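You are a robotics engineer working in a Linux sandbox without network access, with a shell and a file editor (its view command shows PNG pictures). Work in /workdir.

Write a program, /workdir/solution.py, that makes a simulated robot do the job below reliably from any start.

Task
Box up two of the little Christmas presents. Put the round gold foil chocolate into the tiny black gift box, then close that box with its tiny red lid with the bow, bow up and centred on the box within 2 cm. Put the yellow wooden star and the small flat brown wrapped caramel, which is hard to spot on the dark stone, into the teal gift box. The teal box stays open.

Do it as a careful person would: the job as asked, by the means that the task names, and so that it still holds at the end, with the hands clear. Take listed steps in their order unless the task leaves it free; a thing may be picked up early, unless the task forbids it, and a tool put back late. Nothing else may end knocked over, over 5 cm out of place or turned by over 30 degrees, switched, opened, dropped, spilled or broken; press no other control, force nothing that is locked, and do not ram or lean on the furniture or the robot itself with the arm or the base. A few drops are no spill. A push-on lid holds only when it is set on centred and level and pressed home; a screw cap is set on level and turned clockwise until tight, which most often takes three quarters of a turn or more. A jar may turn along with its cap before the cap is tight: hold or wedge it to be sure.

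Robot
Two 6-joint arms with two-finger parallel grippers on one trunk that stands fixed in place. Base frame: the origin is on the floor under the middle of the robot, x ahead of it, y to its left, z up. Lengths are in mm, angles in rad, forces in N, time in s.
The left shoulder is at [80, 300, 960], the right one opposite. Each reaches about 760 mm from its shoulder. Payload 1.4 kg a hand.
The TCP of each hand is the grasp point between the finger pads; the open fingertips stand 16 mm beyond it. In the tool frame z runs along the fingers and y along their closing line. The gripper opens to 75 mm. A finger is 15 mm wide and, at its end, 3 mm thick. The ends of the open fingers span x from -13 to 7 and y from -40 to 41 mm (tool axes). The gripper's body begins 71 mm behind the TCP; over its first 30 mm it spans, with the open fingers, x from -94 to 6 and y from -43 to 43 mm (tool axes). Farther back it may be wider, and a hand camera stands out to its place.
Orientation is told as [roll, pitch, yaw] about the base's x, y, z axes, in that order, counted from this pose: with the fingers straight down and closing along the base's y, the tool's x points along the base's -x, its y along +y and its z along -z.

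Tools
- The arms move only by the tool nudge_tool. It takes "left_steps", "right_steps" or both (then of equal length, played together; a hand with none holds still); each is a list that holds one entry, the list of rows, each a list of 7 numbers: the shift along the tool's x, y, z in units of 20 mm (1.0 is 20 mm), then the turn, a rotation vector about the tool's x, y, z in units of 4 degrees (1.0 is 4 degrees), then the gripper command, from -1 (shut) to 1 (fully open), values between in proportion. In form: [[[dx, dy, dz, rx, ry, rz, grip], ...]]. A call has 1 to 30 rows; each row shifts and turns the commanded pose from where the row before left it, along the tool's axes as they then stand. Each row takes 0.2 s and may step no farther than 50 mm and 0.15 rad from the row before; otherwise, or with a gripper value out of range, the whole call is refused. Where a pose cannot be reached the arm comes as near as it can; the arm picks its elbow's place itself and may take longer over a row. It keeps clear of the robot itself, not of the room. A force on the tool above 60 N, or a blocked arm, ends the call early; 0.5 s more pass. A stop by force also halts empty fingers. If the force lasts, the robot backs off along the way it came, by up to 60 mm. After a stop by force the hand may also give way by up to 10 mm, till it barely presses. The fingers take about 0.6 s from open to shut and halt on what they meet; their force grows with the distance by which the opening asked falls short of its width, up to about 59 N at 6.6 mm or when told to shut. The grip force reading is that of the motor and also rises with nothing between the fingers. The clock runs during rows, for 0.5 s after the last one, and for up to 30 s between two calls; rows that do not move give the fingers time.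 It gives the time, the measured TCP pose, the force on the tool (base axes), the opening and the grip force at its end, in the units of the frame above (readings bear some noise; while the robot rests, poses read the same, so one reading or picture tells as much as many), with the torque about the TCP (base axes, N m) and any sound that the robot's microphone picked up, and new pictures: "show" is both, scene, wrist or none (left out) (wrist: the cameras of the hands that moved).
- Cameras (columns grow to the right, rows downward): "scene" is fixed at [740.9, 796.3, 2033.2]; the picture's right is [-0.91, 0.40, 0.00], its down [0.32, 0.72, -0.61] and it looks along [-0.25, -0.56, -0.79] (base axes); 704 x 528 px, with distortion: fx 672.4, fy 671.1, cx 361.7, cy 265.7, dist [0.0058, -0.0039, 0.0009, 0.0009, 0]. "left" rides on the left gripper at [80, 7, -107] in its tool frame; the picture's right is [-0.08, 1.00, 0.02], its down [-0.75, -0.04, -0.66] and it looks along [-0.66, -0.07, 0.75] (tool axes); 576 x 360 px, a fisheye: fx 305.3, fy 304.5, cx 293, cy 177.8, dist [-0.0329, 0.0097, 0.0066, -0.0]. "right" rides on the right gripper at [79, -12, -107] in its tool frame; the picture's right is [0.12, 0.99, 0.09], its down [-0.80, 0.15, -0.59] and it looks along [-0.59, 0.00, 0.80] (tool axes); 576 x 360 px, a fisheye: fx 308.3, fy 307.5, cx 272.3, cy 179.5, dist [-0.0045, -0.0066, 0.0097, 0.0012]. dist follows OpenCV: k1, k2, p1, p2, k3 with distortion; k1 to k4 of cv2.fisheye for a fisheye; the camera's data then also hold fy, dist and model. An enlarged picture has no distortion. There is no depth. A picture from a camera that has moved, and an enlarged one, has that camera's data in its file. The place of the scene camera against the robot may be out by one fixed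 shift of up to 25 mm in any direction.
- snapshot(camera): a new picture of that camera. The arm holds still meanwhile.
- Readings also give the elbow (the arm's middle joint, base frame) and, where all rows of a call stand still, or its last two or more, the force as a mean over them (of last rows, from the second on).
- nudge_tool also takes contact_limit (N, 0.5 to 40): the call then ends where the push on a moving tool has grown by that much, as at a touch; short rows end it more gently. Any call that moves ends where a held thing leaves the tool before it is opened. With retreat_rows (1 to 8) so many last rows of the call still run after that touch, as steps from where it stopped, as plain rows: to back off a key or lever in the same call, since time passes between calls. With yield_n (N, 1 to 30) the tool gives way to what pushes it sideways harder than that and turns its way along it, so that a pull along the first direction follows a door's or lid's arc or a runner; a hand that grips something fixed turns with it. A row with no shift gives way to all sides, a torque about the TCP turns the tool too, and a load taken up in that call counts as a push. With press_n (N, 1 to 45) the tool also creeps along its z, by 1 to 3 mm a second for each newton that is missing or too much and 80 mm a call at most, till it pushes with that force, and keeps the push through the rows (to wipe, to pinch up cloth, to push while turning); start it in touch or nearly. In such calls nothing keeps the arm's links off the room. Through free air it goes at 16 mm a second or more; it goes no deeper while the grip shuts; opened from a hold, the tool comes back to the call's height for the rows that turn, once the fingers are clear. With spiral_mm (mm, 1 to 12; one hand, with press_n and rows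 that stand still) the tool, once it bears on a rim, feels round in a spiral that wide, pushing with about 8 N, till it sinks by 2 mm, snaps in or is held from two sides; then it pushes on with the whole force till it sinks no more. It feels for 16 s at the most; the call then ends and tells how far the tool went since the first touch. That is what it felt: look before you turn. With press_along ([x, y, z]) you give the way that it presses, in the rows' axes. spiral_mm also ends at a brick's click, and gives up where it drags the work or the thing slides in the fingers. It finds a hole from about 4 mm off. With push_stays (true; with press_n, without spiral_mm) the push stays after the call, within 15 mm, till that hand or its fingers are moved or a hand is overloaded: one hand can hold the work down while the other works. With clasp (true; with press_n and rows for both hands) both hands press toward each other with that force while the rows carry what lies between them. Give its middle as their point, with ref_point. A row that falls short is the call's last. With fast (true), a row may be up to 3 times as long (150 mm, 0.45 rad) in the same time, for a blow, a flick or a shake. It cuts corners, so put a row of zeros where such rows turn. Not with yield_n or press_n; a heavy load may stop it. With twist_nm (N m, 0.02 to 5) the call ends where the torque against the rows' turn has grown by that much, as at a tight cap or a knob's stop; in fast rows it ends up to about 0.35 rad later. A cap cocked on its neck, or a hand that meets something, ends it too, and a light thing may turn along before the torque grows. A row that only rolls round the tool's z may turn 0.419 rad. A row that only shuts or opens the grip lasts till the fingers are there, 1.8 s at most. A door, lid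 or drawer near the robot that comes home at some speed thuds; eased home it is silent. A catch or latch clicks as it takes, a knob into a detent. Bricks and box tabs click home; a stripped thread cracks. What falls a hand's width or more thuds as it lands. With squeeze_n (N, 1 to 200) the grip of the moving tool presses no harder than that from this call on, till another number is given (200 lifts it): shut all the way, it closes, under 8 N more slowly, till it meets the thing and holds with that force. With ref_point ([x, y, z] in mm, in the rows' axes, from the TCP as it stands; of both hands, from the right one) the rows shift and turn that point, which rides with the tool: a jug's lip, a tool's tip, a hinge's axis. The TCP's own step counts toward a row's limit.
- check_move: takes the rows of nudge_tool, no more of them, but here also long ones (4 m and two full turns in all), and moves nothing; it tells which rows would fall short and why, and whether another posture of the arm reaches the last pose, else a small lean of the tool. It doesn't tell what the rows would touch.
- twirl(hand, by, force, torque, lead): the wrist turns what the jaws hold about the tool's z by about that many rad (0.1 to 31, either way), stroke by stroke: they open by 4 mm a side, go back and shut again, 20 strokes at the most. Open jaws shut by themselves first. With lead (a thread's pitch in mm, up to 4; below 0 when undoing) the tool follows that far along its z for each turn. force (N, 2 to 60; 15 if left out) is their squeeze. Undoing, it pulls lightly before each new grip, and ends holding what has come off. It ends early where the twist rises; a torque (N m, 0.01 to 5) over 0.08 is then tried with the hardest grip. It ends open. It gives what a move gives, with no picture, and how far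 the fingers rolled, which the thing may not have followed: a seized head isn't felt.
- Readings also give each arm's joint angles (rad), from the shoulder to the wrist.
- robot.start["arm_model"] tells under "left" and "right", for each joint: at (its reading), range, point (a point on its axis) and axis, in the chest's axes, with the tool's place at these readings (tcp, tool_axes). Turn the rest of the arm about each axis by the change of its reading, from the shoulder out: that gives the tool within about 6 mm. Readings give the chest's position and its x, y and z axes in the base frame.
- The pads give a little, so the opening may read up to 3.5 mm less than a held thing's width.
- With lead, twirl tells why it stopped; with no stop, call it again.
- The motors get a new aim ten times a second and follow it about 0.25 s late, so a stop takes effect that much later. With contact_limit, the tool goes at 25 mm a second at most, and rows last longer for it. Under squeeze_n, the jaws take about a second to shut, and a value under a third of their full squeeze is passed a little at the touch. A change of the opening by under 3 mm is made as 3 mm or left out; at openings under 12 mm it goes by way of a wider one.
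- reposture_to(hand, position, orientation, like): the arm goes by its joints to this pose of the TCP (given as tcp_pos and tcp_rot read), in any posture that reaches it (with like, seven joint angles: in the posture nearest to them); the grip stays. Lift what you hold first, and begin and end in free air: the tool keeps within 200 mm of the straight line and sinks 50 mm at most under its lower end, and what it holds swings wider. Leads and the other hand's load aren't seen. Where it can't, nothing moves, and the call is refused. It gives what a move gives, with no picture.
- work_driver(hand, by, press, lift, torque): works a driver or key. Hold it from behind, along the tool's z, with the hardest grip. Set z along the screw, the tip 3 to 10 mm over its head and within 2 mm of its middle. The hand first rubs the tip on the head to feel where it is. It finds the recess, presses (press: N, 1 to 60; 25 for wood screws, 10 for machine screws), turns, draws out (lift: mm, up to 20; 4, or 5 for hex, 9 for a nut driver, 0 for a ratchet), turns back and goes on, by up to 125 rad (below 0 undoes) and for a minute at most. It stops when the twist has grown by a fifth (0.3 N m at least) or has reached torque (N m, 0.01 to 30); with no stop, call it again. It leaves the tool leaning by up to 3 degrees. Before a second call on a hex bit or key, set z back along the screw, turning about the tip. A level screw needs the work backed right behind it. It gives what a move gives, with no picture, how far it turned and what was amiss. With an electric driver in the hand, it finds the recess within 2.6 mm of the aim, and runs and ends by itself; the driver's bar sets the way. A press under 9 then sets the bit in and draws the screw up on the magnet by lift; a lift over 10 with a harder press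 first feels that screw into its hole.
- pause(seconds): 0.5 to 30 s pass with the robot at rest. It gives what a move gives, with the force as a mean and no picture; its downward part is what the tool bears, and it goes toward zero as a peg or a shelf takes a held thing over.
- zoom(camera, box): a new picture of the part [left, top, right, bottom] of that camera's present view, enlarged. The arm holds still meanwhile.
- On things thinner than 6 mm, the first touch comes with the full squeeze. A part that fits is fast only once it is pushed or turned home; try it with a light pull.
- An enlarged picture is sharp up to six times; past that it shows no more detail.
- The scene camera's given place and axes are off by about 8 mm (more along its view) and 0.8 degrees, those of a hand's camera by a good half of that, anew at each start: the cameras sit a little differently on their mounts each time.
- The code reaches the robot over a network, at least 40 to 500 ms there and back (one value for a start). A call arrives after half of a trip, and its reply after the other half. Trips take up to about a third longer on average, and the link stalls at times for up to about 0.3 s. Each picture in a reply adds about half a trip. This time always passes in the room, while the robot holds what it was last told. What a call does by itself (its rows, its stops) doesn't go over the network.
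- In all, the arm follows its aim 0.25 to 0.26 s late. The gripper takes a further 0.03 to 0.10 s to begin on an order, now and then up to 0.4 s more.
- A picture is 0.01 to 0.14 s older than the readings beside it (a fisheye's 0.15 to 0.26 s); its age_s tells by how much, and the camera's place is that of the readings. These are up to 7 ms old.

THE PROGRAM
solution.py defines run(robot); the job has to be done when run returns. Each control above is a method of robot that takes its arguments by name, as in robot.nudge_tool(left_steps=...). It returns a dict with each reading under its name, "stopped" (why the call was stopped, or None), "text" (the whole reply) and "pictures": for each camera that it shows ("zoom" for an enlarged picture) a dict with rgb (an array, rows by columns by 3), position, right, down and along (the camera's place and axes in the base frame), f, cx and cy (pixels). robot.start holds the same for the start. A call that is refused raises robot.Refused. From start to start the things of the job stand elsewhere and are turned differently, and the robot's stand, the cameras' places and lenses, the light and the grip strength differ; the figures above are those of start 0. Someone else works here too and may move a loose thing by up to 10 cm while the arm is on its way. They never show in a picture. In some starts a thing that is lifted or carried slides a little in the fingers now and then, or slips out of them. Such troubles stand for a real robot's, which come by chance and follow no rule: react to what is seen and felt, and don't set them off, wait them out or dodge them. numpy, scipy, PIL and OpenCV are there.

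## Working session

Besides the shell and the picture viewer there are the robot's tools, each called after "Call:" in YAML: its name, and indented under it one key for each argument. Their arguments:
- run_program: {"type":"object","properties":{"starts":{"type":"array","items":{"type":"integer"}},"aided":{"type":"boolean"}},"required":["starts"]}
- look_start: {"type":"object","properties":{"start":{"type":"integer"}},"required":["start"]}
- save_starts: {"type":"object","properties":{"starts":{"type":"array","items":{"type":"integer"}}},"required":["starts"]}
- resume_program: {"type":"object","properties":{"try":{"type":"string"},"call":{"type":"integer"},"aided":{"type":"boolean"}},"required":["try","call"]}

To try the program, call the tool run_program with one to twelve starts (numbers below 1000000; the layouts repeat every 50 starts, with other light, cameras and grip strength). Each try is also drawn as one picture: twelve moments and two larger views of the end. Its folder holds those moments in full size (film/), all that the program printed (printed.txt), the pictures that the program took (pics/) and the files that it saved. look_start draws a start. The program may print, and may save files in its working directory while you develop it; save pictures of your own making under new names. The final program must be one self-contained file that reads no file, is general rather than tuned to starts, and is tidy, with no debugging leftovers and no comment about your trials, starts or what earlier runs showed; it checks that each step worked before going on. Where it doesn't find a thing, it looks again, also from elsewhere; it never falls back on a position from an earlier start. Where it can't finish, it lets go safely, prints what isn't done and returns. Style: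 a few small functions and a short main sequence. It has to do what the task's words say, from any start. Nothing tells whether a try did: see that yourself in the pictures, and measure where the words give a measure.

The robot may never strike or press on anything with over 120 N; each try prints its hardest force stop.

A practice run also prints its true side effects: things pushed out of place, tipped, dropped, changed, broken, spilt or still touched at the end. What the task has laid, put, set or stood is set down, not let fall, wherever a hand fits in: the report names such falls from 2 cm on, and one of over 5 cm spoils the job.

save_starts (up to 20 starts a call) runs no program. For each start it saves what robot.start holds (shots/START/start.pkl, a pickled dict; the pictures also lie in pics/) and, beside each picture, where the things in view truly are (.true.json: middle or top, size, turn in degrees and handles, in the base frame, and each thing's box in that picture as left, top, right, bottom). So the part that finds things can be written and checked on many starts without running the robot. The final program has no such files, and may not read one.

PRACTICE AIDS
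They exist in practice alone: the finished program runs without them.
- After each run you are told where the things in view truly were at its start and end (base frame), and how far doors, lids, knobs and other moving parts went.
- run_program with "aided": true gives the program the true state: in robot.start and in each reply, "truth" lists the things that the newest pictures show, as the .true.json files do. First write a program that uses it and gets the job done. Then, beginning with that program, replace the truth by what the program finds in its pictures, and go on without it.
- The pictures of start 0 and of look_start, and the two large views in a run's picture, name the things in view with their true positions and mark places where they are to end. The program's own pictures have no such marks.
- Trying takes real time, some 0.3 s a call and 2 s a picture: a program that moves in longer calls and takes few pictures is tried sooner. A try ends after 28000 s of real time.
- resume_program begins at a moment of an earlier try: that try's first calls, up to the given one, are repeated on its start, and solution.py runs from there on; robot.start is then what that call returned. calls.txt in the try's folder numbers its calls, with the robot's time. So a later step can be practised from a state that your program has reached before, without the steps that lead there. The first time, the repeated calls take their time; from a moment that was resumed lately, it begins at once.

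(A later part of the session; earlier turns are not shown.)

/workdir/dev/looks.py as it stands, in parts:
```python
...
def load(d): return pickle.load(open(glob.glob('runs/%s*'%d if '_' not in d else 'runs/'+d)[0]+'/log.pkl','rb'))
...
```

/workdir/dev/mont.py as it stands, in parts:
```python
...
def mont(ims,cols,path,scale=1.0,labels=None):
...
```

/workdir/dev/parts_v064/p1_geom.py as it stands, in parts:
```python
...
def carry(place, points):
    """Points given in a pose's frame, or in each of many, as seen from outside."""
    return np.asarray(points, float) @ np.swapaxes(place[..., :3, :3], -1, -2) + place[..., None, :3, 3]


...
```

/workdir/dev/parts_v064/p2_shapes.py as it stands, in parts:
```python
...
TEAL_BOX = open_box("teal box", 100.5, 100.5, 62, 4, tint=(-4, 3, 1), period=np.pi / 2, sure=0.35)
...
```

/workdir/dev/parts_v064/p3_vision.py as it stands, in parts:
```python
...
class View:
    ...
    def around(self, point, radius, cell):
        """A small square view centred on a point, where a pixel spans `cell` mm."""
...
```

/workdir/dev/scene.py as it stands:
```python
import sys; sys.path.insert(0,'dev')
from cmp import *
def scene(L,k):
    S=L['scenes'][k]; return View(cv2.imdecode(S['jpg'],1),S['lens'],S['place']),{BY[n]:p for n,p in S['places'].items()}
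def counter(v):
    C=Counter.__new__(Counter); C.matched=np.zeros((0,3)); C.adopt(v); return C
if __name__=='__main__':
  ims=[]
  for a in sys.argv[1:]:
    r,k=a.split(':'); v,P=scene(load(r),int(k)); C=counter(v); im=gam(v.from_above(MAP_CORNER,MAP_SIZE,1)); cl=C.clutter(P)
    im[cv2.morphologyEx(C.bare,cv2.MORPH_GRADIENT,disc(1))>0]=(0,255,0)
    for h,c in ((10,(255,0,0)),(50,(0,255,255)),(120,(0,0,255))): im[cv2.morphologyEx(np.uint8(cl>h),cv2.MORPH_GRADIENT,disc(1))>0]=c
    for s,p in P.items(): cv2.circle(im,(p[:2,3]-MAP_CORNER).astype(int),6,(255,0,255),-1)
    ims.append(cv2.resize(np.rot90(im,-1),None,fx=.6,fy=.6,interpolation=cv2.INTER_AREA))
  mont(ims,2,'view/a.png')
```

```bash
cd /workdir && cat dev/parts/p0* dev/parts/p3* dev/parts/p4*
```

```text
"""Box up the presents: the chocolate into the black box and the lid on it, the star and the caramel into the teal box.

The scene camera finds the things by their outlines. The hands' cameras match the grain of the stone against its
picture, which tells where the soft arms truly are. A thing is moved in one grasp, or by way of a free place where
another grasp is needed, and after every move a new survey shows what is left to do.
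Lengths are in mm and angles in rad; a "place" is a 4 x 4 pose, with z = 0 on the counter.
"""
from dataclasses import dataclass, replace
from functools import cached_property

import cv2
import numpy as np
from numpy.linalg import inv, norm
from scipy import ndimage
from scipy.optimize import least_squares, minimize
from scipy.spatial import ConvexHull
from scipy.spatial.transform import Rotation

SHOULDER_OUT, UPPER_ARM, FOREARM, WRIST = 20.0, 264.0, 252.2, 74.0
WRIST_TO_TCP = np.array([44.0, 0.0, 166.3])
FINGERS_DOWN = np.diag([-1, 1, -1])                       # the tool's axes where its angles read zero
JOINT_RANGE = np.array([[-1.3, -1.0, 0.15, -1.2, -1.2, -2.04], [1.3, 1.6, 2.6, 1.75, 1.2, 2.04]])
JOINT_SPARE = np.array([0.1, 0.1, 0.12, 0.04, 0.1, 0.04])
ARM_ERRORS = np.r_[np.full(6, 0.04), np.full(3, 30.0)]    # usual offsets of the joints and of the arm's foot
FULL_GAP = 75.0
GRASP_ROOM = 15.0                                         # how much wider than a thing the fingers open
TIP_HEIGHT = 3.0                                          # least height of a hand above the counter
LEANS = np.radians([-20, -10, 0, 10, 20, 28, 35, 41, 46, 50, 52, 54])
LID_OFF = 10.0                                            # how far a lid may be off the middle of its box
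MOVES = 7                                                 # for each thing, at the most
STAGING_COST = 4.0                                        # for setting a thing down on the way
FALL_COSTS = ([0, 16, 28, 43], [0, 2, 13, 40])            # for letting go that high where the hand does not fit in
DRAG_GAP, DRAG_LENGTH = 50.0, 45.0                        # for drawing a far thing nearer with one fingertip
PAD = np.array([-1.0, 0.0, 9.0])                          # the point between the pads that holds small things
PARKED = (170, 470, 100)                                  # ahead, outward and up
OUTLOOKS = [(450, 380, 0.31, 0), (470, 210, 0.38, 0), (450, 40, 0.52, 0.44)]    # ahead, outward, lean and roll
WRIST_BOX = [108, 0, 468, 360]                            # the part of a hand camera's view that is enlarged
COUNTER_HEIGHT = 910.0                                    # a first guess, which the survey corrects
MAP_CORNER, MAP_SIZE = np.array([280.0, -660.0]), np.array([630.0, 1320.0])
GRAIN_CELL = 0.7                                          # mm for each cell of the map of the stone's grain
SLIDE, SLIDE_AND_TURN = np.eye(6)[:3], np.eye(6)[[0, 1, 5]]
MM_PER_STEP = np.repeat([1, 200], 3)                      # weighs a shift and a rotation vector alike


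class Setback(Exception):
    """A step did not work, or something is not where it was."""


# ---------------------------------------------------------------- pictures

@dataclass
class View:
    """A picture without distortion. Wholly black pixels count as unseen."""
    rgb: np.ndarray
    lens: np.ndarray
    place: np.ndarray

    @classmethod
    def of(cls, picture):
        lens = np.array([[picture["f"], 0, picture["cx"]], [0, picture["f"], picture["cy"]], [0, 0, 1]])
        axes = Rotation.from_matrix(np.c_[picture["right"], picture["down"], picture["along"]]).as_matrix()
        return cls(np.maximum(picture["rgb"], 1).astype(np.uint8), lens, pose(picture["position"], axes))

    def moved(self, step):
        return replace(self, place=shifted(self.place, np.asarray(step)))

    def seen_from(self, frame):
        return replace(self, place=frame @ self.place)

    def project(self, points):
        ahead = (np.asarray(points) - self.place[:3, 3]) @ self.place[:3, :3] @ self.lens.T
        return ahead[..., :2] / np.maximum(ahead[..., 2:], 1)

    def ground(self, pixels):
        rays = np.c_[pixels, np.ones(len(pixels))] @ inv(self.lens).T @ self.place[:3, :3].T
        return self.place[:3, 3] - rays * (self.place[2, 3] / rays[:, 2:])

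    def at_height(self, place, z):
        """The place at another height that lies on the same line of sight."""
        ray = self.place[:3, 3] - place[:3, 3]
        return pose(ray * (z - place[2, 3]) / ray[2]) @ place

    def sees(self, points):
        return ndimage.map_coordinates(self.rgb[..., 0], self.project(points).T[::-1], order=0) > 0

    def from_above(self, corner, size, cell):
        """The picture laid out on the counter, with x along rows and y down columns."""
        to_pixel = self.lens @ inv(self.place)[:3] @ [[cell, 0, corner[0]], [0, cell, corner[1]], [0, 0, 0], [0, 0, 1]]
        columns, rows = np.round(np.asarray(size) / cell).astype(int)
        plan = cv2.warpPerspective(self.rgb, to_pixel, (columns, rows), flags=cv2.INTER_LINEAR | cv2.WARP_INVERSE_MAP)
        plan[to_pixel[2, 0] * np.arange(columns) + to_pixel[2, 1] * np.arange(rows)[:, None] < -to_pixel[2, 2]] = 0
        return plan

    def around(self, point, radius, cell):
        """A small square view centred on a point, where a pixel spans `cell` mm."""
        ray = (point - self.place[:3, 3]) @ self.place[:3, :3]
        axes = Rotation.from_euler("YX", [np.arctan2(ray[0], ray[2]), -np.arcsin(ray[1] / norm(ray))]).as_matrix()
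        size = int(2 * radius / cell)
        lens = np.array([[norm(ray) / cell, 0, size / 2], [0, norm(ray) / cell, size / 2], [0, 0, 1]])
        fine = int(np.clip(np.ceil(self.lens[0, 0] / lens[0, 0]), 1, 4))
        shrink = np.array([[1, 0, (1 - fine) / 2], [0, 1, (1 - fine) / 2], [0, 0, fine]])
        rgb = cv2.warpPerspective(self.rgb, self.lens @ axes @ inv(lens) @ shrink, (size * fine,) * 2,
                                  flags=cv2.INTER_LINEAR | cv2.WARP_INVERSE_MAP).astype(np.float32)
        rgb[rgb == 0] = np.nan
        return View(cv2.resize(rgb, (size, size), interpolation=cv2.INTER_AREA), lens, self.place @ pose(axes=axes))

    def silhouette(self, parts, place):
        mask = np.zeros(self.rgb.shape[:2], np.uint8)
        for part in parts:
            corners = np.clip(self.project(carry(place, part)), -8000, 8000)
            cv2.fillConvexPoly(mask, cv2.convexHull(np.round(corners * 16).astype(np.int32)), 1, shift=4)
        return mask

    def without(self, parts, place=pose(), margin=9):
        """The view with something that stands in the way blacked out."""
        hidden = cv2.dilate(self.silhouette(parts, place), np.ones((margin, margin)))
        return replace(self, rgb=self.rgb * (1 - hidden[..., None]))


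def colours(view, part, place):
    """Log red and blue against green for each square millimetre of a part; NaN around it."""
    view = view.around(carry(place, part).mean(0), norm(np.ptp(part, axis=0)) / 2 + 3, 1.0)
    tone = np.log(cv2.GaussianBlur(view.rgb, (3, 3), 0) + 5)
    return np.where(view.silhouette([part], place)[..., None], tone[..., ::2] - tone[..., 1:2], np.nan)


def area_of(colour, view, part, place):
    """How many square millimetres of a part show a colour."""
    alike = norm(colours(view, part, place) - colour, axis=2) < 0.2 + 0.25 * norm(colour)
    return cv2.morphologyEx(np.uint8(alike), cv2.MORPH_OPEN, np.ones((3, 3))).sum()


def unchanged(before, after, shape, place):
    """How alike the edges on a thing run in two views of one camera (0 to 1), or None if too little of it shows."""
    def directions(view):
        view = view.around(carry(place, shape.corners).mean(0), norm(shape.size) / 2 + 5, 1.0)
        down, across = np.gradient(cv2.GaussianBlur(np.log(view.rgb + 8), (5, 5), 0.9), axis=(0, 1))
        return np.sum((across + 1j * down)**2, 2)[cv2.dilate(view.silhouette(shape.parts, place), None) > 0]
    edges = np.array([directions(before), directions(after)])
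    seen = np.isfinite(edges).all(0)
    one, other = edges[:, seen] / (abs(edges[:, seen]) + 0.003)
    return np.vdot(one, other).real / (norm(one) * norm(other)) if seen.mean() > 0.2 else None


def crinkles(view, shape, place):
    """How many times more fine detail a view shows on a thing than around it, up to about twice."""
    view = view.around(carry(place, shape.corners).mean(0), shape.radius + 20, 0.7)
    grey, inside = np.log(view.rgb.mean(2) + 6), view.silhouette(shape.parts, place)
    detail = abs(cv2.GaussianBlur(grey, (5, 5), 0.9) - cv2.GaussianBlur(grey, (9, 9), 2.2))
    outside = cv2.dilate(inside, disc(22)) > cv2.dilate(inside, disc(10))
    return min(np.nan_to_num(np.nanmedian(detail[inside > 0]) / np.nanmedian(detail[outside])), 2.2)


def sample(image, pixels):
    return cv2.remap(image, pixels.astype(np.float32), None, cv2.INTER_LINEAR, borderValue=np.nan)


class Contrast:
    """Scores how well a shape's outline parts its own tint from the ground, near one place of a view."""

    def __init__(self, view, shape, place, leeway, reach):
        self.shape, cell = shape, reach / 2
        middle = carry(place, shape.corners).mean(0)
        self.view = view.around(middle, 1.15 * norm(shape.size) / 2 + leeway + 3 * reach, cell)
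        self.tint = cv2.GaussianBlur(np.log(self.view.rgb + 5) @ np.float32(shape.tint), (5, 5), 1.1)

    def outline(self, place, count):
        silhouette = self.view.silhouette(self.shape.parts, place)
        contours, _ = cv2.findContours(silhouette, cv2.RETR_EXTERNAL, cv2.CHAIN_APPROX_NONE)
        contours = [c[:, 0] for c in contours] or [np.zeros((1, 2))]
        points = np.vstack(contours)
        along = np.vstack([np.roll(c, -3, 0) - np.roll(c, 3, 0) for c in contours])
        inward = along[:, ::-1] * (1, -1) / (norm(along, axis=1, keepdims=True) + 1e-6)
        every = max(1, len(points) // count)
        return points[::every], inward[::every]

    def score(self, place, shifts=np.zeros((1, 2)), count=1000):
        """From 0 (nothing there) toward 1, for each shift of the outline in pixels."""
        points, inward = self.outline(place, count)
        points = points + shifts[:, None]
        rise = sample(self.tint, points + 2 * inward) - sample(self.tint, points - 2 * inward)
        seen = np.isfinite(rise).sum(1)
        return np.nansum(rise / (1 + abs(rise)), 1) / np.maximum(seen, 0.6 * len(inward))


def showing(views, shape, place):
    """How clearly the views show a shape at a place."""
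    return np.mean([Contrast(view, part, place, 0, 1.5).score(place) for view in views for part in shape.tinted])


def fit(views, shape, place, ways=SLIDE_AND_TURN, reaches=(3.0, 1.2, 0.5), leash=np.inf):
    """Refine a pose along some ways, each a shift and a rotation vector. Returns it with its score."""
    ways, start = np.asarray(ways) * np.repeat([1, 2 / norm(shape.size)], 3), place[:3, 3]

    def misfit(x):
        moved = shifted(place, x @ ways)
        return (norm(moved[:3, 3] - start) / leash)**2 - np.mean([judge.score(moved) for judge in judges])
    for reach in reaches:
        judges = [Contrast(view, part, place, 3 * reach, reach) for view in views for part in shape.tinted]
        simplex = np.vstack([np.zeros(len(ways)), reach * np.eye(len(ways))])
        best = minimize(misfit, simplex[0], method="Nelder-Mead",
                        options=dict(initial_simplex=simplex, xatol=0.1 * reach, fatol=0.01))
        place = shifted(place, best.x @ ways)
    return place, showing(views, shape, place)


def search(view, shape, spots, keep=5):
    """The best places and scores for a shape standing at any of the spots (x, y), best first."""
    if not len(spots):
        return []
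    tile = 0.1 * norm(view.place[:3, 3] - np.r_[spots.mean(0), 0])
    tiles = np.floor((spots - spots.min(0)) / tile) @ (1, 1000)
    yaws = np.linspace(0, shape.period, int(np.ceil(shape.period * shape.radius / 6)), endpoint=False)
    rough = []
    for key in np.unique(tiles):
        group = np.c_[spots[tiles == key], np.full(np.sum(tiles == key), shape.size[2] / 2)]
        middle = group.mean(0)
        judge = Contrast(view, shape.patch or shape, upright(*middle[:2], 0), tile, 3.0)
        shifts = judge.view.project(group) - judge.view.project(middle)
        scores = np.array([judge.score(upright(*middle[:2], yaw), shifts, 30) for yaw in yaws])
        yaw, spot = np.unravel_index(scores.argmax(), scores.shape)
        rough.append((upright(*group[spot, :2], yaws[yaw]), scores.max()))
    rough.sort(key=lambda found: -found[1])
    return sorted((fit([view], shape, place) for place, _ in rough[:keep]), key=lambda found: -found[1])


def best_sighting(views, shape, spots, misses):
    """The place that one view shows clearly and another bears out best, or None. Each miss counts against a place."""
    def merit(found):
        index, place, score = found
        others = [fit([view], shape, place, reaches=(3.0, 1.2), leash=15)[1]
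                  for view in views[:index] + views[index + 1:] if view.sees(place[None, :3, 3])[0]]
        return (score + 0.5 * max(others, default=0) + 0.3 * shape.glossy * crinkles(views[index], shape, place)
                - 0.1 * sum(apart(place, miss) < 25 for miss in misses))
    seen = [(index, place, score) for index, view in enumerate(views)
            for place, score in search(view, shape, spots[view.sees(spots), :2]) if score > shape.sure + 0.05]
    return max(seen, key=merit)[1] if seen else None


# ---------------------------------------------------------------- the counter

def grain(view, corner, size):
    """The stone's fine speckle seen from above, at even strength; 0 where unseen."""
    plan = view.from_above(corner, size, GRAIN_CELL)
    grey = np.log(plan.mean(2, dtype=np.float32) + 6)
    speckle = cv2.GaussianBlur(grey, (0, 0), 1.0) - cv2.GaussianBlur(grey, (0, 0), 3.5)
    speckle /= np.sqrt(cv2.GaussianBlur(speckle**2, (0, 0), 5)) + 0.004
    return speckle * cv2.erode(plan.all(2).astype(np.uint8), np.ones((13, 13)))


def match_grain(view, stone, leeway, patch=48, span=432):
    """Rows of x, y where the view puts a patch of stone and x, y where the map has it."""
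    start = ((view.place[:2, 3] + 130 * view.place[:2, 2] - MAP_CORNER) / GRAIN_CELL).astype(int) - span // 2
    seen = grain(view, MAP_CORNER + start * GRAIN_CELL, [span * GRAIN_CELL] * 2)
    known = cv2.warpAffine(stone, np.c_[np.eye(2), leeway - start], (span + 2 * leeway,) * 2)
    pairs = []
    for i, j in grid(*[np.arange(0, span - patch + 1, patch // 2)] * 2):
        piece, wide = seen[j:j + patch, i:i + patch], patch + 2 * leeway
        if np.mean(piece != 0) < 0.75:
            continue
        likeness = cv2.matchTemplate(known[j:j + wide, i:i + wide], piece, cv2.TM_CCORR) / patch**2
        _, peak, _, (x, y) = cv2.minMaxLoc(likeness)
        if peak > 0.12 and 0 < min(x, y) and max(x, y) < 2 * leeway:
            before, after = likeness[[y, y - 1], [x - 1, x]], likeness[[y, y + 1], [x + 1, x]]
            shift = np.array([x, y]) - leeway + (before - after) / (2 * (before + after) - 4 * peak)
            middle = MAP_CORNER + (start + (i, j) + (patch - 1) / 2) * GRAIN_CELL
            pairs.append([*middle, *(middle + shift * GRAIN_CELL)])
    return np.reshape(pairs, (-1, 4))


def register(view, stone, leeways, doubt):
    """Find a hand camera's place from the grain. Returns the view, points and their pixels, or None."""
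    guess, spread = view, doubt / MM_PER_STEP
    for leeway in leeways:
        pairs = match_grain(view, stone, leeway)
        if len(pairs) >= 8:
            model = cv2.estimateAffine2D if leeway > 20 else cv2.findHomography
            _, agree = model(pairs[:, :2].copy(), pairs[:, 2:].copy(), method=cv2.RANSAC,
                             ransacReprojThreshold=0.7 + leeway / 30, maxIters=20000)
            pairs = pairs[agree.ravel() > 0]
        if len(pairs) < 8:
            return None
        pixels, points = view.project(np.insert(pairs[:, :2], 2, 0, 1)), np.insert(pairs[:, 2:], 2, 0, 1)

        def misfit(step):
            return np.r_[(guess.moved(step).project(points) - pixels).ravel(), step / spread]
        view = guess.moved(least_squares(misfit, np.zeros(6), loss="soft_l1", x_scale=spread).x)
    return (view, points, pixels) if len(points) >= 14 else None


def disc(radius):
    return cv2.getStructuringElement(cv2.MORPH_ELLIPSE, (2 * int(radius) + 1,) * 2)


def on_map(layer, points):
    """The values of a map, one cell to the millimetre, under some points."""
    cells = np.clip(points[..., :2] - MAP_CORNER + 0.5, 0, MAP_SIZE - 1).astype(np.int32)
    return layer[cells[..., 1], cells[..., 0]]


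def bare_stone(view, matched):
    """A map of the empty counter: the areas between clear edges that lie in its middle or hold matched grain."""
    plan = replace(view, rgb=cv2.blur(view.rgb, (3, 3))).from_above(MAP_CORNER, MAP_SIZE, 1)
    tone = cv2.GaussianBlur(np.log(cv2.medianBlur(plan, 7) + np.float32(20)), (0, 0), 1)
    slope = cv2.morphologyEx(3 * tone - 2 * tone.mean(2, keepdims=True), cv2.MORPH_GRADIENT, disc(2)).max(2)
    count, edges, stats, _ = cv2.connectedComponentsWithStats(np.uint8(slope > 0.14))
    clear = (ndimage.maximum(slope, edges, range(count)) > 0.28) & (stats[:, cv2.CC_STAT_AREA] > 120)
    count, areas = cv2.connectedComponents(cv2.erode(np.uint8(~clear[edges] & plan.all(2)), disc(5)))
    shares = np.bincount(on_map(areas, grid(range(520, 720, 4), range(-200, 200, 4))), minlength=count + 1)
    kept = np.bincount(on_map(areas, matched), minlength=count + 1) > 12
    kept[[0, 1 + shares[1:].argmax()]] = False, True
    return cv2.dilate(np.uint8(kept[areas]), disc(5))


class Counter:
    """The scene camera's picture of the counter. Its top is the plane z = 0 of all places."""

    def __init__(self, robot):
        self.robot, self.matched = robot, np.zeros((0, 3))
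        camera = View.of(robot.start["pictures"]["scene"])
        self.view = View(camera.rgb.repeat(4, 0).repeat(4, 1), np.diag([4, 4, 1]) @ camera.lens,
                         raised(camera.place, -COUNTER_HEIGHT))
        self.photograph()

    def photograph(self):
        """Piece a sharp picture of the working area together from enlarged tiles."""
        rgb = np.zeros_like(self.view.rgb)
        tile = np.array(rgb.shape[1::-1]) // 16
        area = self.view.project(grid(np.arange(330, 830, 10), np.arange(-560, 541, 10), [0]))
        for corner in grid(range(4), range(4)):
            if np.all(area // (4 * tile) == corner, 1).sum() > 15:
                box = np.r_[corner * tile, (corner + 1) * tile].tolist()
                part = View.of(self.robot.zoom(camera="scene", box=box)["pictures"]["zoom"])
                to_whole = self.view.lens @ inv(part.lens) @ [[1, 0, -2], [0, 1, -2], [0, 0, 1]]
                cv2.warpAffine(cv2.copyMakeBorder(part.rgb, 2, 2, 2, 2, cv2.BORDER_REPLICATE), to_whole[:2],
                               rgb.shape[1::-1], rgb, cv2.INTER_LINEAR, cv2.BORDER_TRANSPARENT)
        self.adopt(replace(self.view, rgb=rgb))

    def close_up(self, points):
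        """A new enlarged view of the surroundings of some points."""
        half = np.array([88, 66])
        middle = np.clip(self.view.project(points).mean(0) // 4, half, np.array(self.view.rgb.shape[1::-1]) // 4 - half)
        picture = self.robot.zoom(camera="scene", box=np.r_[middle - half, middle + half].astype(int).tolist())
        return replace(View.of(picture["pictures"]["zoom"]), place=self.view.place)

    def adopt(self, view):
        self.view, self.stone, self.bare = view, grain(view, MAP_CORNER, MAP_SIZE), bare_stone(view, self.matched)

    def front(self):
        """How far ahead the counter begins."""
        return MAP_CORNER[0] + np.percentile(self.bare[460:860].argmax(1), 20)

    def extend(self, view):
        """Add the grain that a hand's camera sees nearby and the scene camera does not."""
        below = np.int32((view.place[:2, 3] - MAP_CORNER) / GRAIN_CELL)
        near = cv2.circle(np.zeros_like(self.stone), below, 420, 1, -1)
        self.stone = np.where(self.stone == 0, near * grain(view, MAP_CORNER, MAP_SIZE), self.stone)

    def track(self, view):
        """Register a hand's camera whose place is roughly known."""
        return register(view, self.stone, (16, 5), 2) or register(view, self.stone, (50, 14, 5), 3)

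    def recognise(self, view):
        """Register a hand's camera that may be far off, by trying many tilts of it."""
        best, most = None, 28
        for tilt in sorted(grid([0, 1, -1, 2, -2], [0, 1, -1], [0, 1.5, -1.5]), key=norm):
            fix = register(view.moved(np.r_[0, 0, 0, 0.07 * view.place[:3, :3] @ tilt]), self.stone, (80, 14, 5), 25)
            if fix and len(fix[1]) > most:
                best, most = fix, len(fix[1])
            if most > 60:
                break
        return best

    def level(self, fixes):
        """Correct the scene camera's tilt, so that it lays the grain out as the hands' registered views do."""
        middle = pose((550, 0, 0))

        def tilted(angles):
            return self.view.seen_from(middle @ turn("x", angles[0]) @ turn("y", angles[1]) @ inv(middle))

        def misfit(x):
            gaps = [view.moved(step).ground(pixels) - tilted(x).ground(self.view.project(points))
                    for (view, points, pixels), step in zip(fixes, x[2:].reshape(-1, 6))]
            return np.r_[np.vstack(gaps).ravel(), 5 * x[:2]]
        best = least_squares(misfit, np.zeros(2 + 6 * len(fixes)), loss="soft_l1", f_scale=0.15, x_scale="jac")
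        self.matched = np.vstack([points for _, points, _ in fixes])
        self.adopt(tilted(best.x))

    def islands(self, shape):
        """The spots where something of about this shape's size stands, with bare stone around it."""
        rim = disc(shape.radius + 22) - np.pad(disc(shape.radius + 14), 8)
        around = cv2.filter2D(np.float32(self.bare), -1, rim / rim.sum(), borderType=cv2.BORDER_CONSTANT)
        spots = grid(range(340, 830, 3), range(-560, 560, 3), [shape.size[2] / 2])
        top = cv2.fillConvexPoly(0 * self.bare, cv2.convexHull(cv2.findNonZero(self.bare)), 1)
        spots = spots[on_map(top, spots) > 0]
        seen = self.view.ground(self.view.project(spots))
        return spots[(on_map(cv2.dilate(self.bare, disc(5)), seen) == 0) & (on_map(around, seen) > 0.2), :2]

    def standing_alone(self, shape, place):
        """What share of a thing's outline borders on bare stone."""
        judge = Contrast(self.view, shape, place, 10, 3.0)
        points, inward = judge.outline(place, 60)
        outside, inside = (on_map(self.bare, judge.view.ground(points + way * inward)) for way in (-7, 2))
        return np.mean(outside > inside)

    def find(self, shape, others, last=None, earlier=None, misses=()):
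        """The likeliest place of a thing on the counter, away from the others, or None.

        Out of sight, it stays at its last place. What an earlier view already shows elsewhere is another thing,
        and each miss, where the fingers felt nothing, counts against a place.
        """
        view, spots = self.view.without(placed(others), margin=3), self.islands(shape)

        def merit(found):
            place, score = found
            return (score + 0.4 * self.standing_alone(shape, place) + 0.15 * shape.glossy * crinkles(view, shape, place)
                    - 0.1 * sum(apart(place, miss) < 25 for miss in misses))
        if last is not None and view.sees(carry(last, shape.skin)).mean() < 0.8:
            place, score = fit([view], shape, view.at_height(last, 0), SLIDE[:2], leash=20)
            return place if score > shape.sure + 0.15 else view.at_height(last, 0)
        spots = spots[view.sees(np.insert(spots, 2, shape.size[2] / 2, 1))]
        seen = [(place, score) for place, score in search(view, shape, spots, 20 if shape.glossy else 7)
                if score > shape.sure and (earlier and unchanged(earlier, view, shape, place) or 0) < 0.55]
        if last is not None:
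            again = fit([view], shape, view.at_height(last, 0))
            seen += [again] if again[1] > 0.7 * shape.sure else []
        if seen and shape.glossy:    # a glint can hide one of its ends
            best = max(seen, key=merit)[0]
            slid = [fit([view], shape, best @ pose((along, 0, 0)), leash=30) for along in (-20, 20)]
            seen += [(place, score - 0.06) for place, score in slid]
        return max(seen, key=merit)[0] if seen else None

    def clutter(self, places):
        """A map of how high the things that are no part of the job can be, judged by their outlines."""
        view = self.view.without([carry(place, shape.corners) for shape, place in places.items()], margin=45)
        front = ndimage.minimum_filter1d(np.where(self.bare.any(1), self.bare.argmax(1), MAP_SIZE[0]), 121)
        covered = np.uint8((self.bare == 0) & (np.arange(MAP_SIZE[0]) > front[:, None] + 15))
        unknown = covered * view.from_above(MAP_CORNER, MAP_SIZE, 1).all(2)
        heights = np.float32(18) * cv2.morphologyEx(unknown, cv2.MORPH_OPEN, disc(6))
        column = cv2.morphologyEx(unknown, cv2.MORPH_OPEN, disc(25))
        for height in range(10, 190, 10):
            spread = view.place[2, 3] / (view.place[2, 3] - height)
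            shadow = np.c_[spread * np.eye(2), (1 - spread) * (view.place[:2, 3] - MAP_CORNER)]
            column &= cv2.warpAffine(covered, shadow, covered.shape[::-1], flags=cv2.WARP_INVERSE_MAP, borderValue=1)
            heights[column > 0] = height + 10
        return heights
```

```bash
cd /workdir && cat dev/parts/p1* dev/parts/p2*; cat dev/near.py dev/trace.py
```

```text
# ---------------------------------------------------------------- geometry

def pose(position=(0, 0, 0), axes=np.eye(3)):
    """A 4 x 4 pose, or a stack of them."""
    position, axes = np.asarray(position, float), np.asarray(axes)
    out = np.zeros(np.broadcast_shapes(position.shape[:-1], axes.shape[:-2]) + (4, 4))
    out[..., :3, :3], out[..., :3, 3], out[..., 3, 3] = axes, position, 1
    return out


def turn(axis, angle):
    """The pose turned by an angle, or by each of many, about "x", "y" or "z"."""
    angle = np.asarray(angle, float)
    axes = Rotation.from_euler(axis, angle.reshape(-1, 1)).as_matrix()
    return pose(axes=axes.reshape(angle.shape + (3, 3)))


def upright(x, y, yaw, z=0.0):
    return pose(np.stack(np.broadcast_arrays(x, y, z), -1)) @ turn("z", yaw)


def raised(place, height):
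    return pose((0, 0, height)) @ place


def shrunk(place, factor):
    return pose(place[:3, 3] / factor, place[:3, :3])


def heading(place):
    return np.arctan2(place[..., 1, 0], place[..., 0, 0])


def apart(one, other):
    return norm(one[:2, 3] - other[:2, 3])


def carry(place, points):
    """Points given in a pose's frame, or in each of many, as seen from outside."""
    return np.asarray(points, float) @ np.swapaxes(place[..., :3, :3], -1, -2) + place[..., None, :3, 3]


def shifted(place, step):
    """The pose moved by a shift and a rotation vector, both in outer axes."""
    return pose(place[:3, 3] + step[:3], Rotation.from_rotvec(step[3:]).as_matrix() @ place[:3, :3])


def step_between(start, end):
    twist = Rotation.from_matrix(end[..., :3, :3] @ np.swapaxes(start[..., :3, :3], -1, -2)).as_rotvec()
    return np.concatenate([end[..., :3, 3] - start[..., :3, 3], twist], -1)


def grid(*values):
    return np.stack(np.meshgrid(*values, indexing="ij"), -1).reshape(-1, len(values))


def tool_pose(joints):
    """Forward kinematics, from the point of the first axis at shoulder height."""
    swing, shoulder, elbow, pitch, side, roll = np.moveaxis(joints, -1, 0)
    return (turn("z", swing) @ pose((SHOULDER_OUT, 0, 0)) @ turn("y", shoulder) @ pose((0, 0, UPPER_ARM))
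            @ turn("y", elbow) @ pose((0, 0, FOREARM)) @ turn("y", pitch) @ pose((0, 0, WRIST))
            @ turn("x", -side) @ turn("z", roll) @ pose(WRIST_TO_TCP))


def joint_angles(tool, least_elbow=0.0):
    """Inverse of tool_pose for one or many poses; out of reach, the arm points toward them."""
    wrist = tool[..., :3, 3] - tool[..., :3, :3] @ WRIST_TO_TCP
    swing = np.arctan2(wrist[..., 1], wrist[..., 0])
    axes = (turn("z", -swing) @ tool)[..., :3, :3]
    slope = np.pi - np.arctan2(axes[..., 0, 2], -axes[..., 2, 2])
    out = np.hypot(wrist[..., 0], wrist[..., 1]) - SHOULDER_OUT - WRIST * np.sin(slope)
    up = wrist[..., 2] - WRIST * np.cos(slope)
    cosine = (out**2 + up**2 - UPPER_ARM**2 - FOREARM**2) / (2 * UPPER_ARM * FOREARM)
    elbow = np.arccos(np.clip(cosine, -1, np.cos(least_elbow)))
    shoulder = np.arctan2(out, up) - np.arctan2(FOREARM * np.sin(elbow), UPPER_ARM + FOREARM * np.cos(elbow))
    side = np.arcsin(np.clip(axes[..., 1, 2], -1, 1))
    roll = np.arctan2(axes[..., 1, 0], axes[..., 1, 1])
    return np.stack([swing, shoulder, elbow, slope - shoulder - elbow, side, roll], -1)


# ---------------------------------------------------------------- shapes

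@dataclass(eq=False)
class Shape:
    """A thing as convex parts, with its origin under its middle."""
    name: str
    parts: list
    tint: tuple            # weights on log red, green and blue that make it stand out from its ground
    period: float = np.pi  # the least turn that leaves it looking the same
    glossy: bool = False   # shows its tint only when seen from above
    sure: float = 0.45     # the outline score from which it counts as seen
    walls: list = None     # the solid parts of a hollow thing
    patch: "Shape" = None  # a part with a tint of its own that is easier to spot
    grips: list = ()       # x, y, heading of the hand, and the width between the pads
    slant: float = 0.0     # how far the closing line may comfortably slope
    waist: float = 8.0     # how high the fingertips may be and still hold it
    squeeze: float = 14.0
    give: float = 0.0      # how much narrower it can get under that squeeze
    slack: float = 5.0     # how far they open to let go in a box

    @cached_property
    def corners(self):
        return np.vstack(self.parts)

    @cached_property
    def radius(self):
        return norm(self.corners[:, :2], axis=1).max()

    @cached_property
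    def size(self):
        return np.r_[np.ptp(self.corners[:, :2], axis=0), self.corners[:, 2].max()]

    @cached_property
    def skin(self):
        return wire(self.parts, 6)

    @cached_property
    def tinted(self):
        return [self, self.patch] if self.patch else [self]

    def squashed(self, axis, width):
        """The shape pressed together to a width along an axis."""
        def press(shape):
            return shape and replace(shape, parts=[part @ matrix for part in shape.parts], patch=press(shape.patch))
        matrix = np.eye(3) - max(1 - width / np.ptp(self.corners @ axis), 0) * np.outer(axis, axis)
        return press(self)


def block(length, width, foot, top):
    return grid([-length / 2, length / 2], [-width / 2, width / 2], [foot, top])


def ring(along, across, height, count=16):
    angle = np.arange(count) * 2 * np.pi / count
    return np.c_[along * np.cos(angle), across * np.sin(angle), np.full(count, height)]


def repeated(part, count):
    return list(carry(turn("z", np.arange(count) * 2 * np.pi / count), part))


def open_box(name, length, width, height, wall, **looks):
    ends = repeated(block(wall, width, 0, height) + ((length - wall) / 2, 0, 0), 2)
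    sides = repeated(block(length, wall, 0, height) + (0, (width - wall) / 2, 0), 2)
    return Shape(name, [block(length, width, 0, height)], walls=[block(length, width, 0, 2), *ends, *sides], **looks)


def wire(parts, spacing):
    """Points along the edges of convex parts."""
    edges = [part[[face[i - 1], face[i]]] for part in parts for face in ConvexHull(part).simplices for i in range(3)]
    points = np.vstack([*parts, *(np.linspace(a, b, 2 + int(norm(a - b) / spacing)) for a, b in edges)])
    return points[np.unique(points // spacing, axis=0, return_index=True)[1]]


def placed(places, *but):
    """The parts of all the shapes at their places, but for some."""
    return [carry(place, part) for shape, place in places.items() if shape not in but for part in shape.parts]


def finger_parts(gap):
    """Both fingers in the tool frame, section by section from the tips."""
    cuts = [grid([back, 6.5], [gap / 2 + inner, gap / 2 + outer], [z]) for z, back, inner, outer in FINGER_CUTS]
    return [np.vstack(cuts[i:i + 2]) * (1, side, 1) for i in range(len(cuts) - 1) for side in (1, -1)]


def hand_points(gap):
    """Points all over a hand in the tool frame, for one gap or for each of many."""
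    return HAND + np.multiply.outer(np.asarray(gap) / 2, HAND_SPREAD)


FINGER_CUTS = [(16, -5, 0, 2.6), (-10, -30, 1.0, 9.0), (-33, -52, 2, 20), (-54, -94, 3, 30), (-75, -94, 3, 30)]
FINGER = np.vstack([np.linspace((x0, a[3], a[0]), (x1, b[3], b[0]), 9) for a, b in zip(FINGER_CUTS, FINGER_CUTS[1:4])
                    for x0, x1 in ((6.5, 6.5), (a[1], b[1]))])
HOUSING = [grid([-100, 12], [-62, 62], [-100, -62]), grid([-130, 10], [-45, 45], [-200, -125]),
           carry(pose((89, 0, -114)) @ turn("y", -0.65), block(18, 62, -17.5, 17.5))]
HAND = np.vstack([FINGER, FINGER * (1, -1, 1), wire(HOUSING, 16)])
HAND_SPREAD = np.outer(np.repeat([1, -1, 0], [len(FINGER), len(FINGER), len(HAND) - 2 * len(FINGER)]), (0, 1, 0))

STAR_POINT = [(x, y, z) for x, y in ((0, 0), (15.3, -11.1), (38, 0), (15.3, 11.1)) for z in (0, 16)]
DOME = np.vstack([ring(r, r, z) for r, z in ((9, 0), (11.5, 4), (11.5, 9), (9, 14), (4, 17.5))])
BOW = np.vstack([ring(r, 0.75 * r, z) for r, z in ((26.2, 10.3), (29.4, 12.6), (27.7, 16.4), (19, 20.4))])
WRAPPER = np.vstack([block(90, 16, 4, 8), block(40, 26, 0, 10), block(55, 10, 0, 18)])

BLACK_BOX = open_box("black box", 48, 34, 27, 2, tint=(-4, -4, 5))
TEAL_BOX = open_box("teal box", 100.5, 100.5, 62, 4, tint=(-4, 3, 1), period=np.pi / 2, sure=0.35)
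CHOCOLATE = Shape("chocolate", [DOME], (3, 5, -8), 0.1, slant=0.19, waist=8.5,
                  grips=[(0, 0, yaw, 23) for yaw in np.arange(24) * np.pi / 12])
LID = Shape("lid", [block(48.5, 35.5, 4.2, 7.5), BOW], (1, -6, 4), sure=0.4, patch=Shape("bow", [BOW], (5, -5, 0)),
            grips=[(0, 0, i * np.pi / 2, (44, 58)[i % 2]) for i in range(4)], slant=0.06, waist=9,
            squeeze=1.5, give=14, slack=13)
STAR = Shape("star", repeated(STAR_POINT, 5), (3, 3, -5), 0.4 * np.pi, slant=0.015, waist=9, squeeze=32,
             grips=[(-back * np.cos(yaw), -back * np.sin(yaw), yaw + flip, 44)
                    for yaw in np.arange(5) * 0.4 * np.pi for flip, back in ((0, 28), (np.pi, 31))])
CARAMEL = Shape("caramel", [WRAPPER], (14, -7, -10), glossy=True, sure=0.35, slant=0.16,
                grips=[(0, 0, 0, 26), (0, 0, np.pi, 26)])
BOX_OF = {CHOCOLATE: BLACK_BOX, LID: BLACK_BOX, STAR: TEAL_BOX, CARAMEL: TEAL_BOX}


import sys; sys.path.insert(0,'dev')
from scene import *
ims=[]; n=sys.argv[1]
for a in sys.argv[2:]:
  r,idx=a.split(':'); L=load(r)
  for i in idx.split(','):
    l=L['looks'][int(i)]; v=View(cv2.imdecode(l['jpg'],1),l['lens'],l['eye']).seen_from(l['place']); p=l['places'][n]
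    v=v.around(carry(p,BY[n].corners).mean(0),BY[n].radius+25,(BY[n].radius+25)/110); im=gam(np.uint8(np.nan_to_num(v.rgb))).copy()
    m=v.silhouette(BY[n].parts,p); e=np.argwhere(m>cv2.erode(m,disc(1)))[::4]; im[e[:,0],e[:,1]]=(0,255,0); ims.append(im)
mont(ims,6,'view/a.png')


# ======== dev tracing
import pickle, time as _time, traceback
np.set_printoptions(suppress=True, precision=1, linewidth=170)
CLOSE = False
LOG = {'looks': [], 'scenes': []}
_state = {'tag': '', 'truth': {}, 'n': 0, 'reply': None}
def _short(a):
    if isinstance(a, (Shape, Hand)): return a.name
    if isinstance(a, np.ndarray) and a.shape == (4, 4): return '[%.1f %.1f %.1f y%.0f t%.0f]' % (*a[:3, 3], np.degrees(heading(a)), np.degrees(np.arccos(min(1, abs(a[2, 2])))))
    if isinstance(a, (bool, np.bool_)) or a is None: return str(a)
    if isinstance(a, (float, int, np.floating)): return '%.3g' % a
    if isinstance(a, (tuple, list)): return '(' + ' '.join(_short(x) for x in a[:5]) + ')'
    return '.'
def _wrap(owner, name, before=False):
    f = getattr(owner, name, None) if owner else globals().get(name)
    if f is None: return
    def g(*a, **k):
        if before: _state['tag'] = name; print('#%d' % _state['n'], name, ' '.join(map(_short, a)))
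        r = f(*a, **k)
        if not before: print('   ', name, ' '.join(map(_short, a)), '->', _short(r))
        return r
    setattr(owner, name, g) if owner else globals().update({name: g})
for _n in 'drag pick stage seat release touch_down take_stock recover look_around set_aside'.split(): _wrap(Bench, _n, True)
for _n in 'best_seat'.split(): _wrap(Bench, _n)
_wrap(None, 'plan_move')
_search = search
def search(view, shape, *a, **k):
    r = _search(view, shape, *a, **k); print('    search', shape.name, _short(r[:2])); return r
_area = area_of
def area_of(c, *a):
    r = _area(c, *a); print('      area', c, r); return r
_cf = Bench.confirm; _show = showing
_un = unchanged
def unchanged(*a):
    r = _state['shown'] = _un(*a); return r
def _c(b, h, v, s):
    w = _show([v], s, b.places[s]); _state['shown'] = []
    try: _cf(b, h, v, s)
    finally: print('    confirm', s.name, _short(_state['shown']), 'wrist %.2f' % w)
Bench.confirm = _c
_lo = Bench.locate
def _loc(b, s):
    r = _lo(b, s); print('located', [(e[0].name[0], len(e[3][1])) for e in r]); return r
Bench.locate = _loc
_wrap(None, 'oversize')
_in = Bench.inspect
def _i(b, h, g):
    old = h.hold; _in(b, h, g)
    if h.hold is not old: print('    SLID', h.load.name, h.hold[:3, 3] - old[:3, 3])
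Bench.inspect = _i
_reg = Counter.track
def _r(s, v, *a, **k):
    r = _reg(s, v, *a, **k); _state['reg'] = (len(r[1]), step_between(v.place, r[0].place)[:3]) if r else None; return r
Counter.track = _r
_glance = Hand.glance
def _g(h):
    v = _glance(h)
    LOG['looks'].append(dict(tag=_state['tag'], n=_state['n'], hand=h.name, jpg=cv2.imencode('.png', v.rgb)[1], lens=v.lens, eye=v.place, gap=h.gap, joints=h.joints, place=h.place,
                             load=h.load and h.load.name, hold=h.hold.copy(), truth=dict(_state['truth'])))
    return v
Hand.glance = _g
_look = Bench.look
def _l(b, h, *a, **k):
    v = _look(b, h, *a, **k); LOG['looks'][-1].update(place=h.place, places={s.name: p for s, p in b.places.items()})
    if h.load and CLOSE:
        c = b.counter.close_up(h.place); LOG['looks'][-1]['close'] = dict(jpg=cv2.imencode('.png', c.rgb)[1], lens=c.lens, place=c.place)
    print('      look%d' % (len(LOG['looks']) - 1), _short(h.place), 'reg', *(_state['reg'] or ['NONE'])); return v
Bench.look = _l
_grip = Hand.grip
def _gr(h, o, **k):
    _grip(h, o, **k); print('    grip %.1f -> gap %.1f force %.1f' % (o, h.gap, _state['reply'][h.name + '_grip_force']), _short(h.place))
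Hand.grip = _gr
_me = mount_error; _ms = []
def mount_error(*a): _ms.append(_me(*a)); return _ms[-1]
_ff = Hand.find_fingers
def _f(h): _ff(h); print('mount', h.name, h.mount[:3, 3], 'off', norm(np.reshape(_ms[-15:], (5, 3, 3)).sum(1) - h.mount[:3, 3], axis=1))
Hand.find_fingers = _f
_ts = Bench.take_stock
def _t(b, *a, **k):
    try: return _ts(b, *a, **k)
    finally:
        v = b.counter.view; LOG['scenes'].append(dict(jpg=cv2.imencode('.png', v.rgb)[1], lens=v.lens, place=v.place, n=_state['n'], places={s.name: p for s, p in b.places.items()}, colours={s.name: c for s, c in b.colours.items()}))
        print('  stock', *[s.name + '*' * (s in b.packed) + _short(p) for s, p in b.places.items()])
Bench.take_stock = _t
_si = Setback.__init__
def _s(e, *a): _si(e, *a); print('SETBACK #%d' % _state['n'], *a); _state['backs'] = _state.get('backs', '') + '#%d %s; ' % (_state['n'], a[0][:60])
Setback.__init__ = _s
_at = Bench.attempt
def _a(b, step, *a):
    def f(*a):
        try: step(*a)
        except Setback: raise
        except Exception as e: traceback.print_exc(); _state['errs'] = _state.get('errs', '') + 'ERR %r; ' % str(e)[:80]; raise
    return _at(b, f, *a)
Bench.attempt = _a
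_print = print
def print(*a, **k):
    if a and isinstance(a[0], str) and a[0].startswith('Not done'): _state['errs'] = _state.get('errs', '') + a[0][:24] + '; '
    _print(*a, **k)
class _Spy:
    def __init__(s, r): s._r = r
    def __getattr__(s, n):
        f = getattr(s._r, n)
        if n in ('start', 'Refused'): return f
        def g(**k):
            r = f(**k); _state['n'] += 1
            if n == 'nudge_tool': _state['reply'] = r
            _state['truth'] = {t['name']: t for t in r.get('truth', [])}
            return r
        return g
_run = run
def run(robot):
    t0 = _time.time()
    try: _run(_Spy(robot))
    except Exception: traceback.print_exc(); print('CRASH')
    pickle.dump(LOG, open('log.pkl', 'wb')); print(' ' * 2560, _state.get('errs', ''), _state.get('backs', ''), 'real %.0f s cpu %.0f mb %d' % (_time.time() - t0, _time.process_time(), __import__('resource').getrusage(0).ru_maxrss >> 10))
```

```bash
cd /workdir && cat > dev/teal.py <<'E'
import sys; sys.path.insert(0,'dev')
from scene import *
ims=[]
for a in sys.argv[1:]:
    r,k=a.split(':'); L=load(r); v,P=scene(L,int(k)); p=P[TEAL_BOX]
    w=v.around(carry(p,TEAL_BOX.corners).mean(0),130,0.55); im=gam(np.uint8(np.nan_to_num(w.rgb))).copy()
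    ims.append(im)
mont(ims,3,'view/a.png')
E
python dev/teal.py 065_start208:-2 065_start208:-1 065_start209:-1 2>&1 | tail -3; head -20 dev/cmp.py
```

```text
import sys; sys.path.insert(0,'dev')
from looks import *
# per look with a load: believed load place vs truth (map frame from a fit of the first survey to the truth)
INV={s.name:n for n,s in NAMES.items()}
def frame(L):
    P=L['scenes'][0]['places']; A=[];B=[]
    for n in ('teal box','black box','chocolate','lid'):
        t=next((l['truth'][INV[n]] for l in L['looks'] if INV[n] in l['truth']),None)
        if t and n in P: A.append(P[n][:2,3]); B.append(t['centre'][:2])
    z=next(l['truth']['small gift box']['centre'][2] for l in L['looks'] if 'small gift box' in l['truth'])-13.5
    M,_=cv2.estimateAffinePartial2D(np.float32(B),np.float32(A),ransacReprojThreshold=5)
    return lambda c:np.r_[M@np.r_[c[:2],1],c[2]-z]
if __name__=='__main__':
  L=load(sys.argv[1]); F=frame(L); n=sys.argv[2]
  for i,l in enumerate(L['looks']):
    if (l['load']==n or any(k['load']==n for k in L['looks'][max(i-2,0):i+2])) and INV[n] in l['truth']:
        t=l['truth'][INV[n]]; p=l['place']@l['hold'] if l['load'] else l['places'][n]; c=carry(p,[[0,0,BY[n].size[2]/2]])[0]
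        b=l['truth'].get('small gift box')
        print(i,l['tag'][:5],'gap %.0f'%l['gap'],c,'err',F(t['centre'])-c,'yaw %.0f %.0f tilt %d'%(np.degrees(heading(p)),t['yaw'],t['tilt']),*(['box',F(b['centre'])[:2]-l['places']['black box'][:2,3],b['yaw']] if b and n in('lid','chocolate') else []))
```

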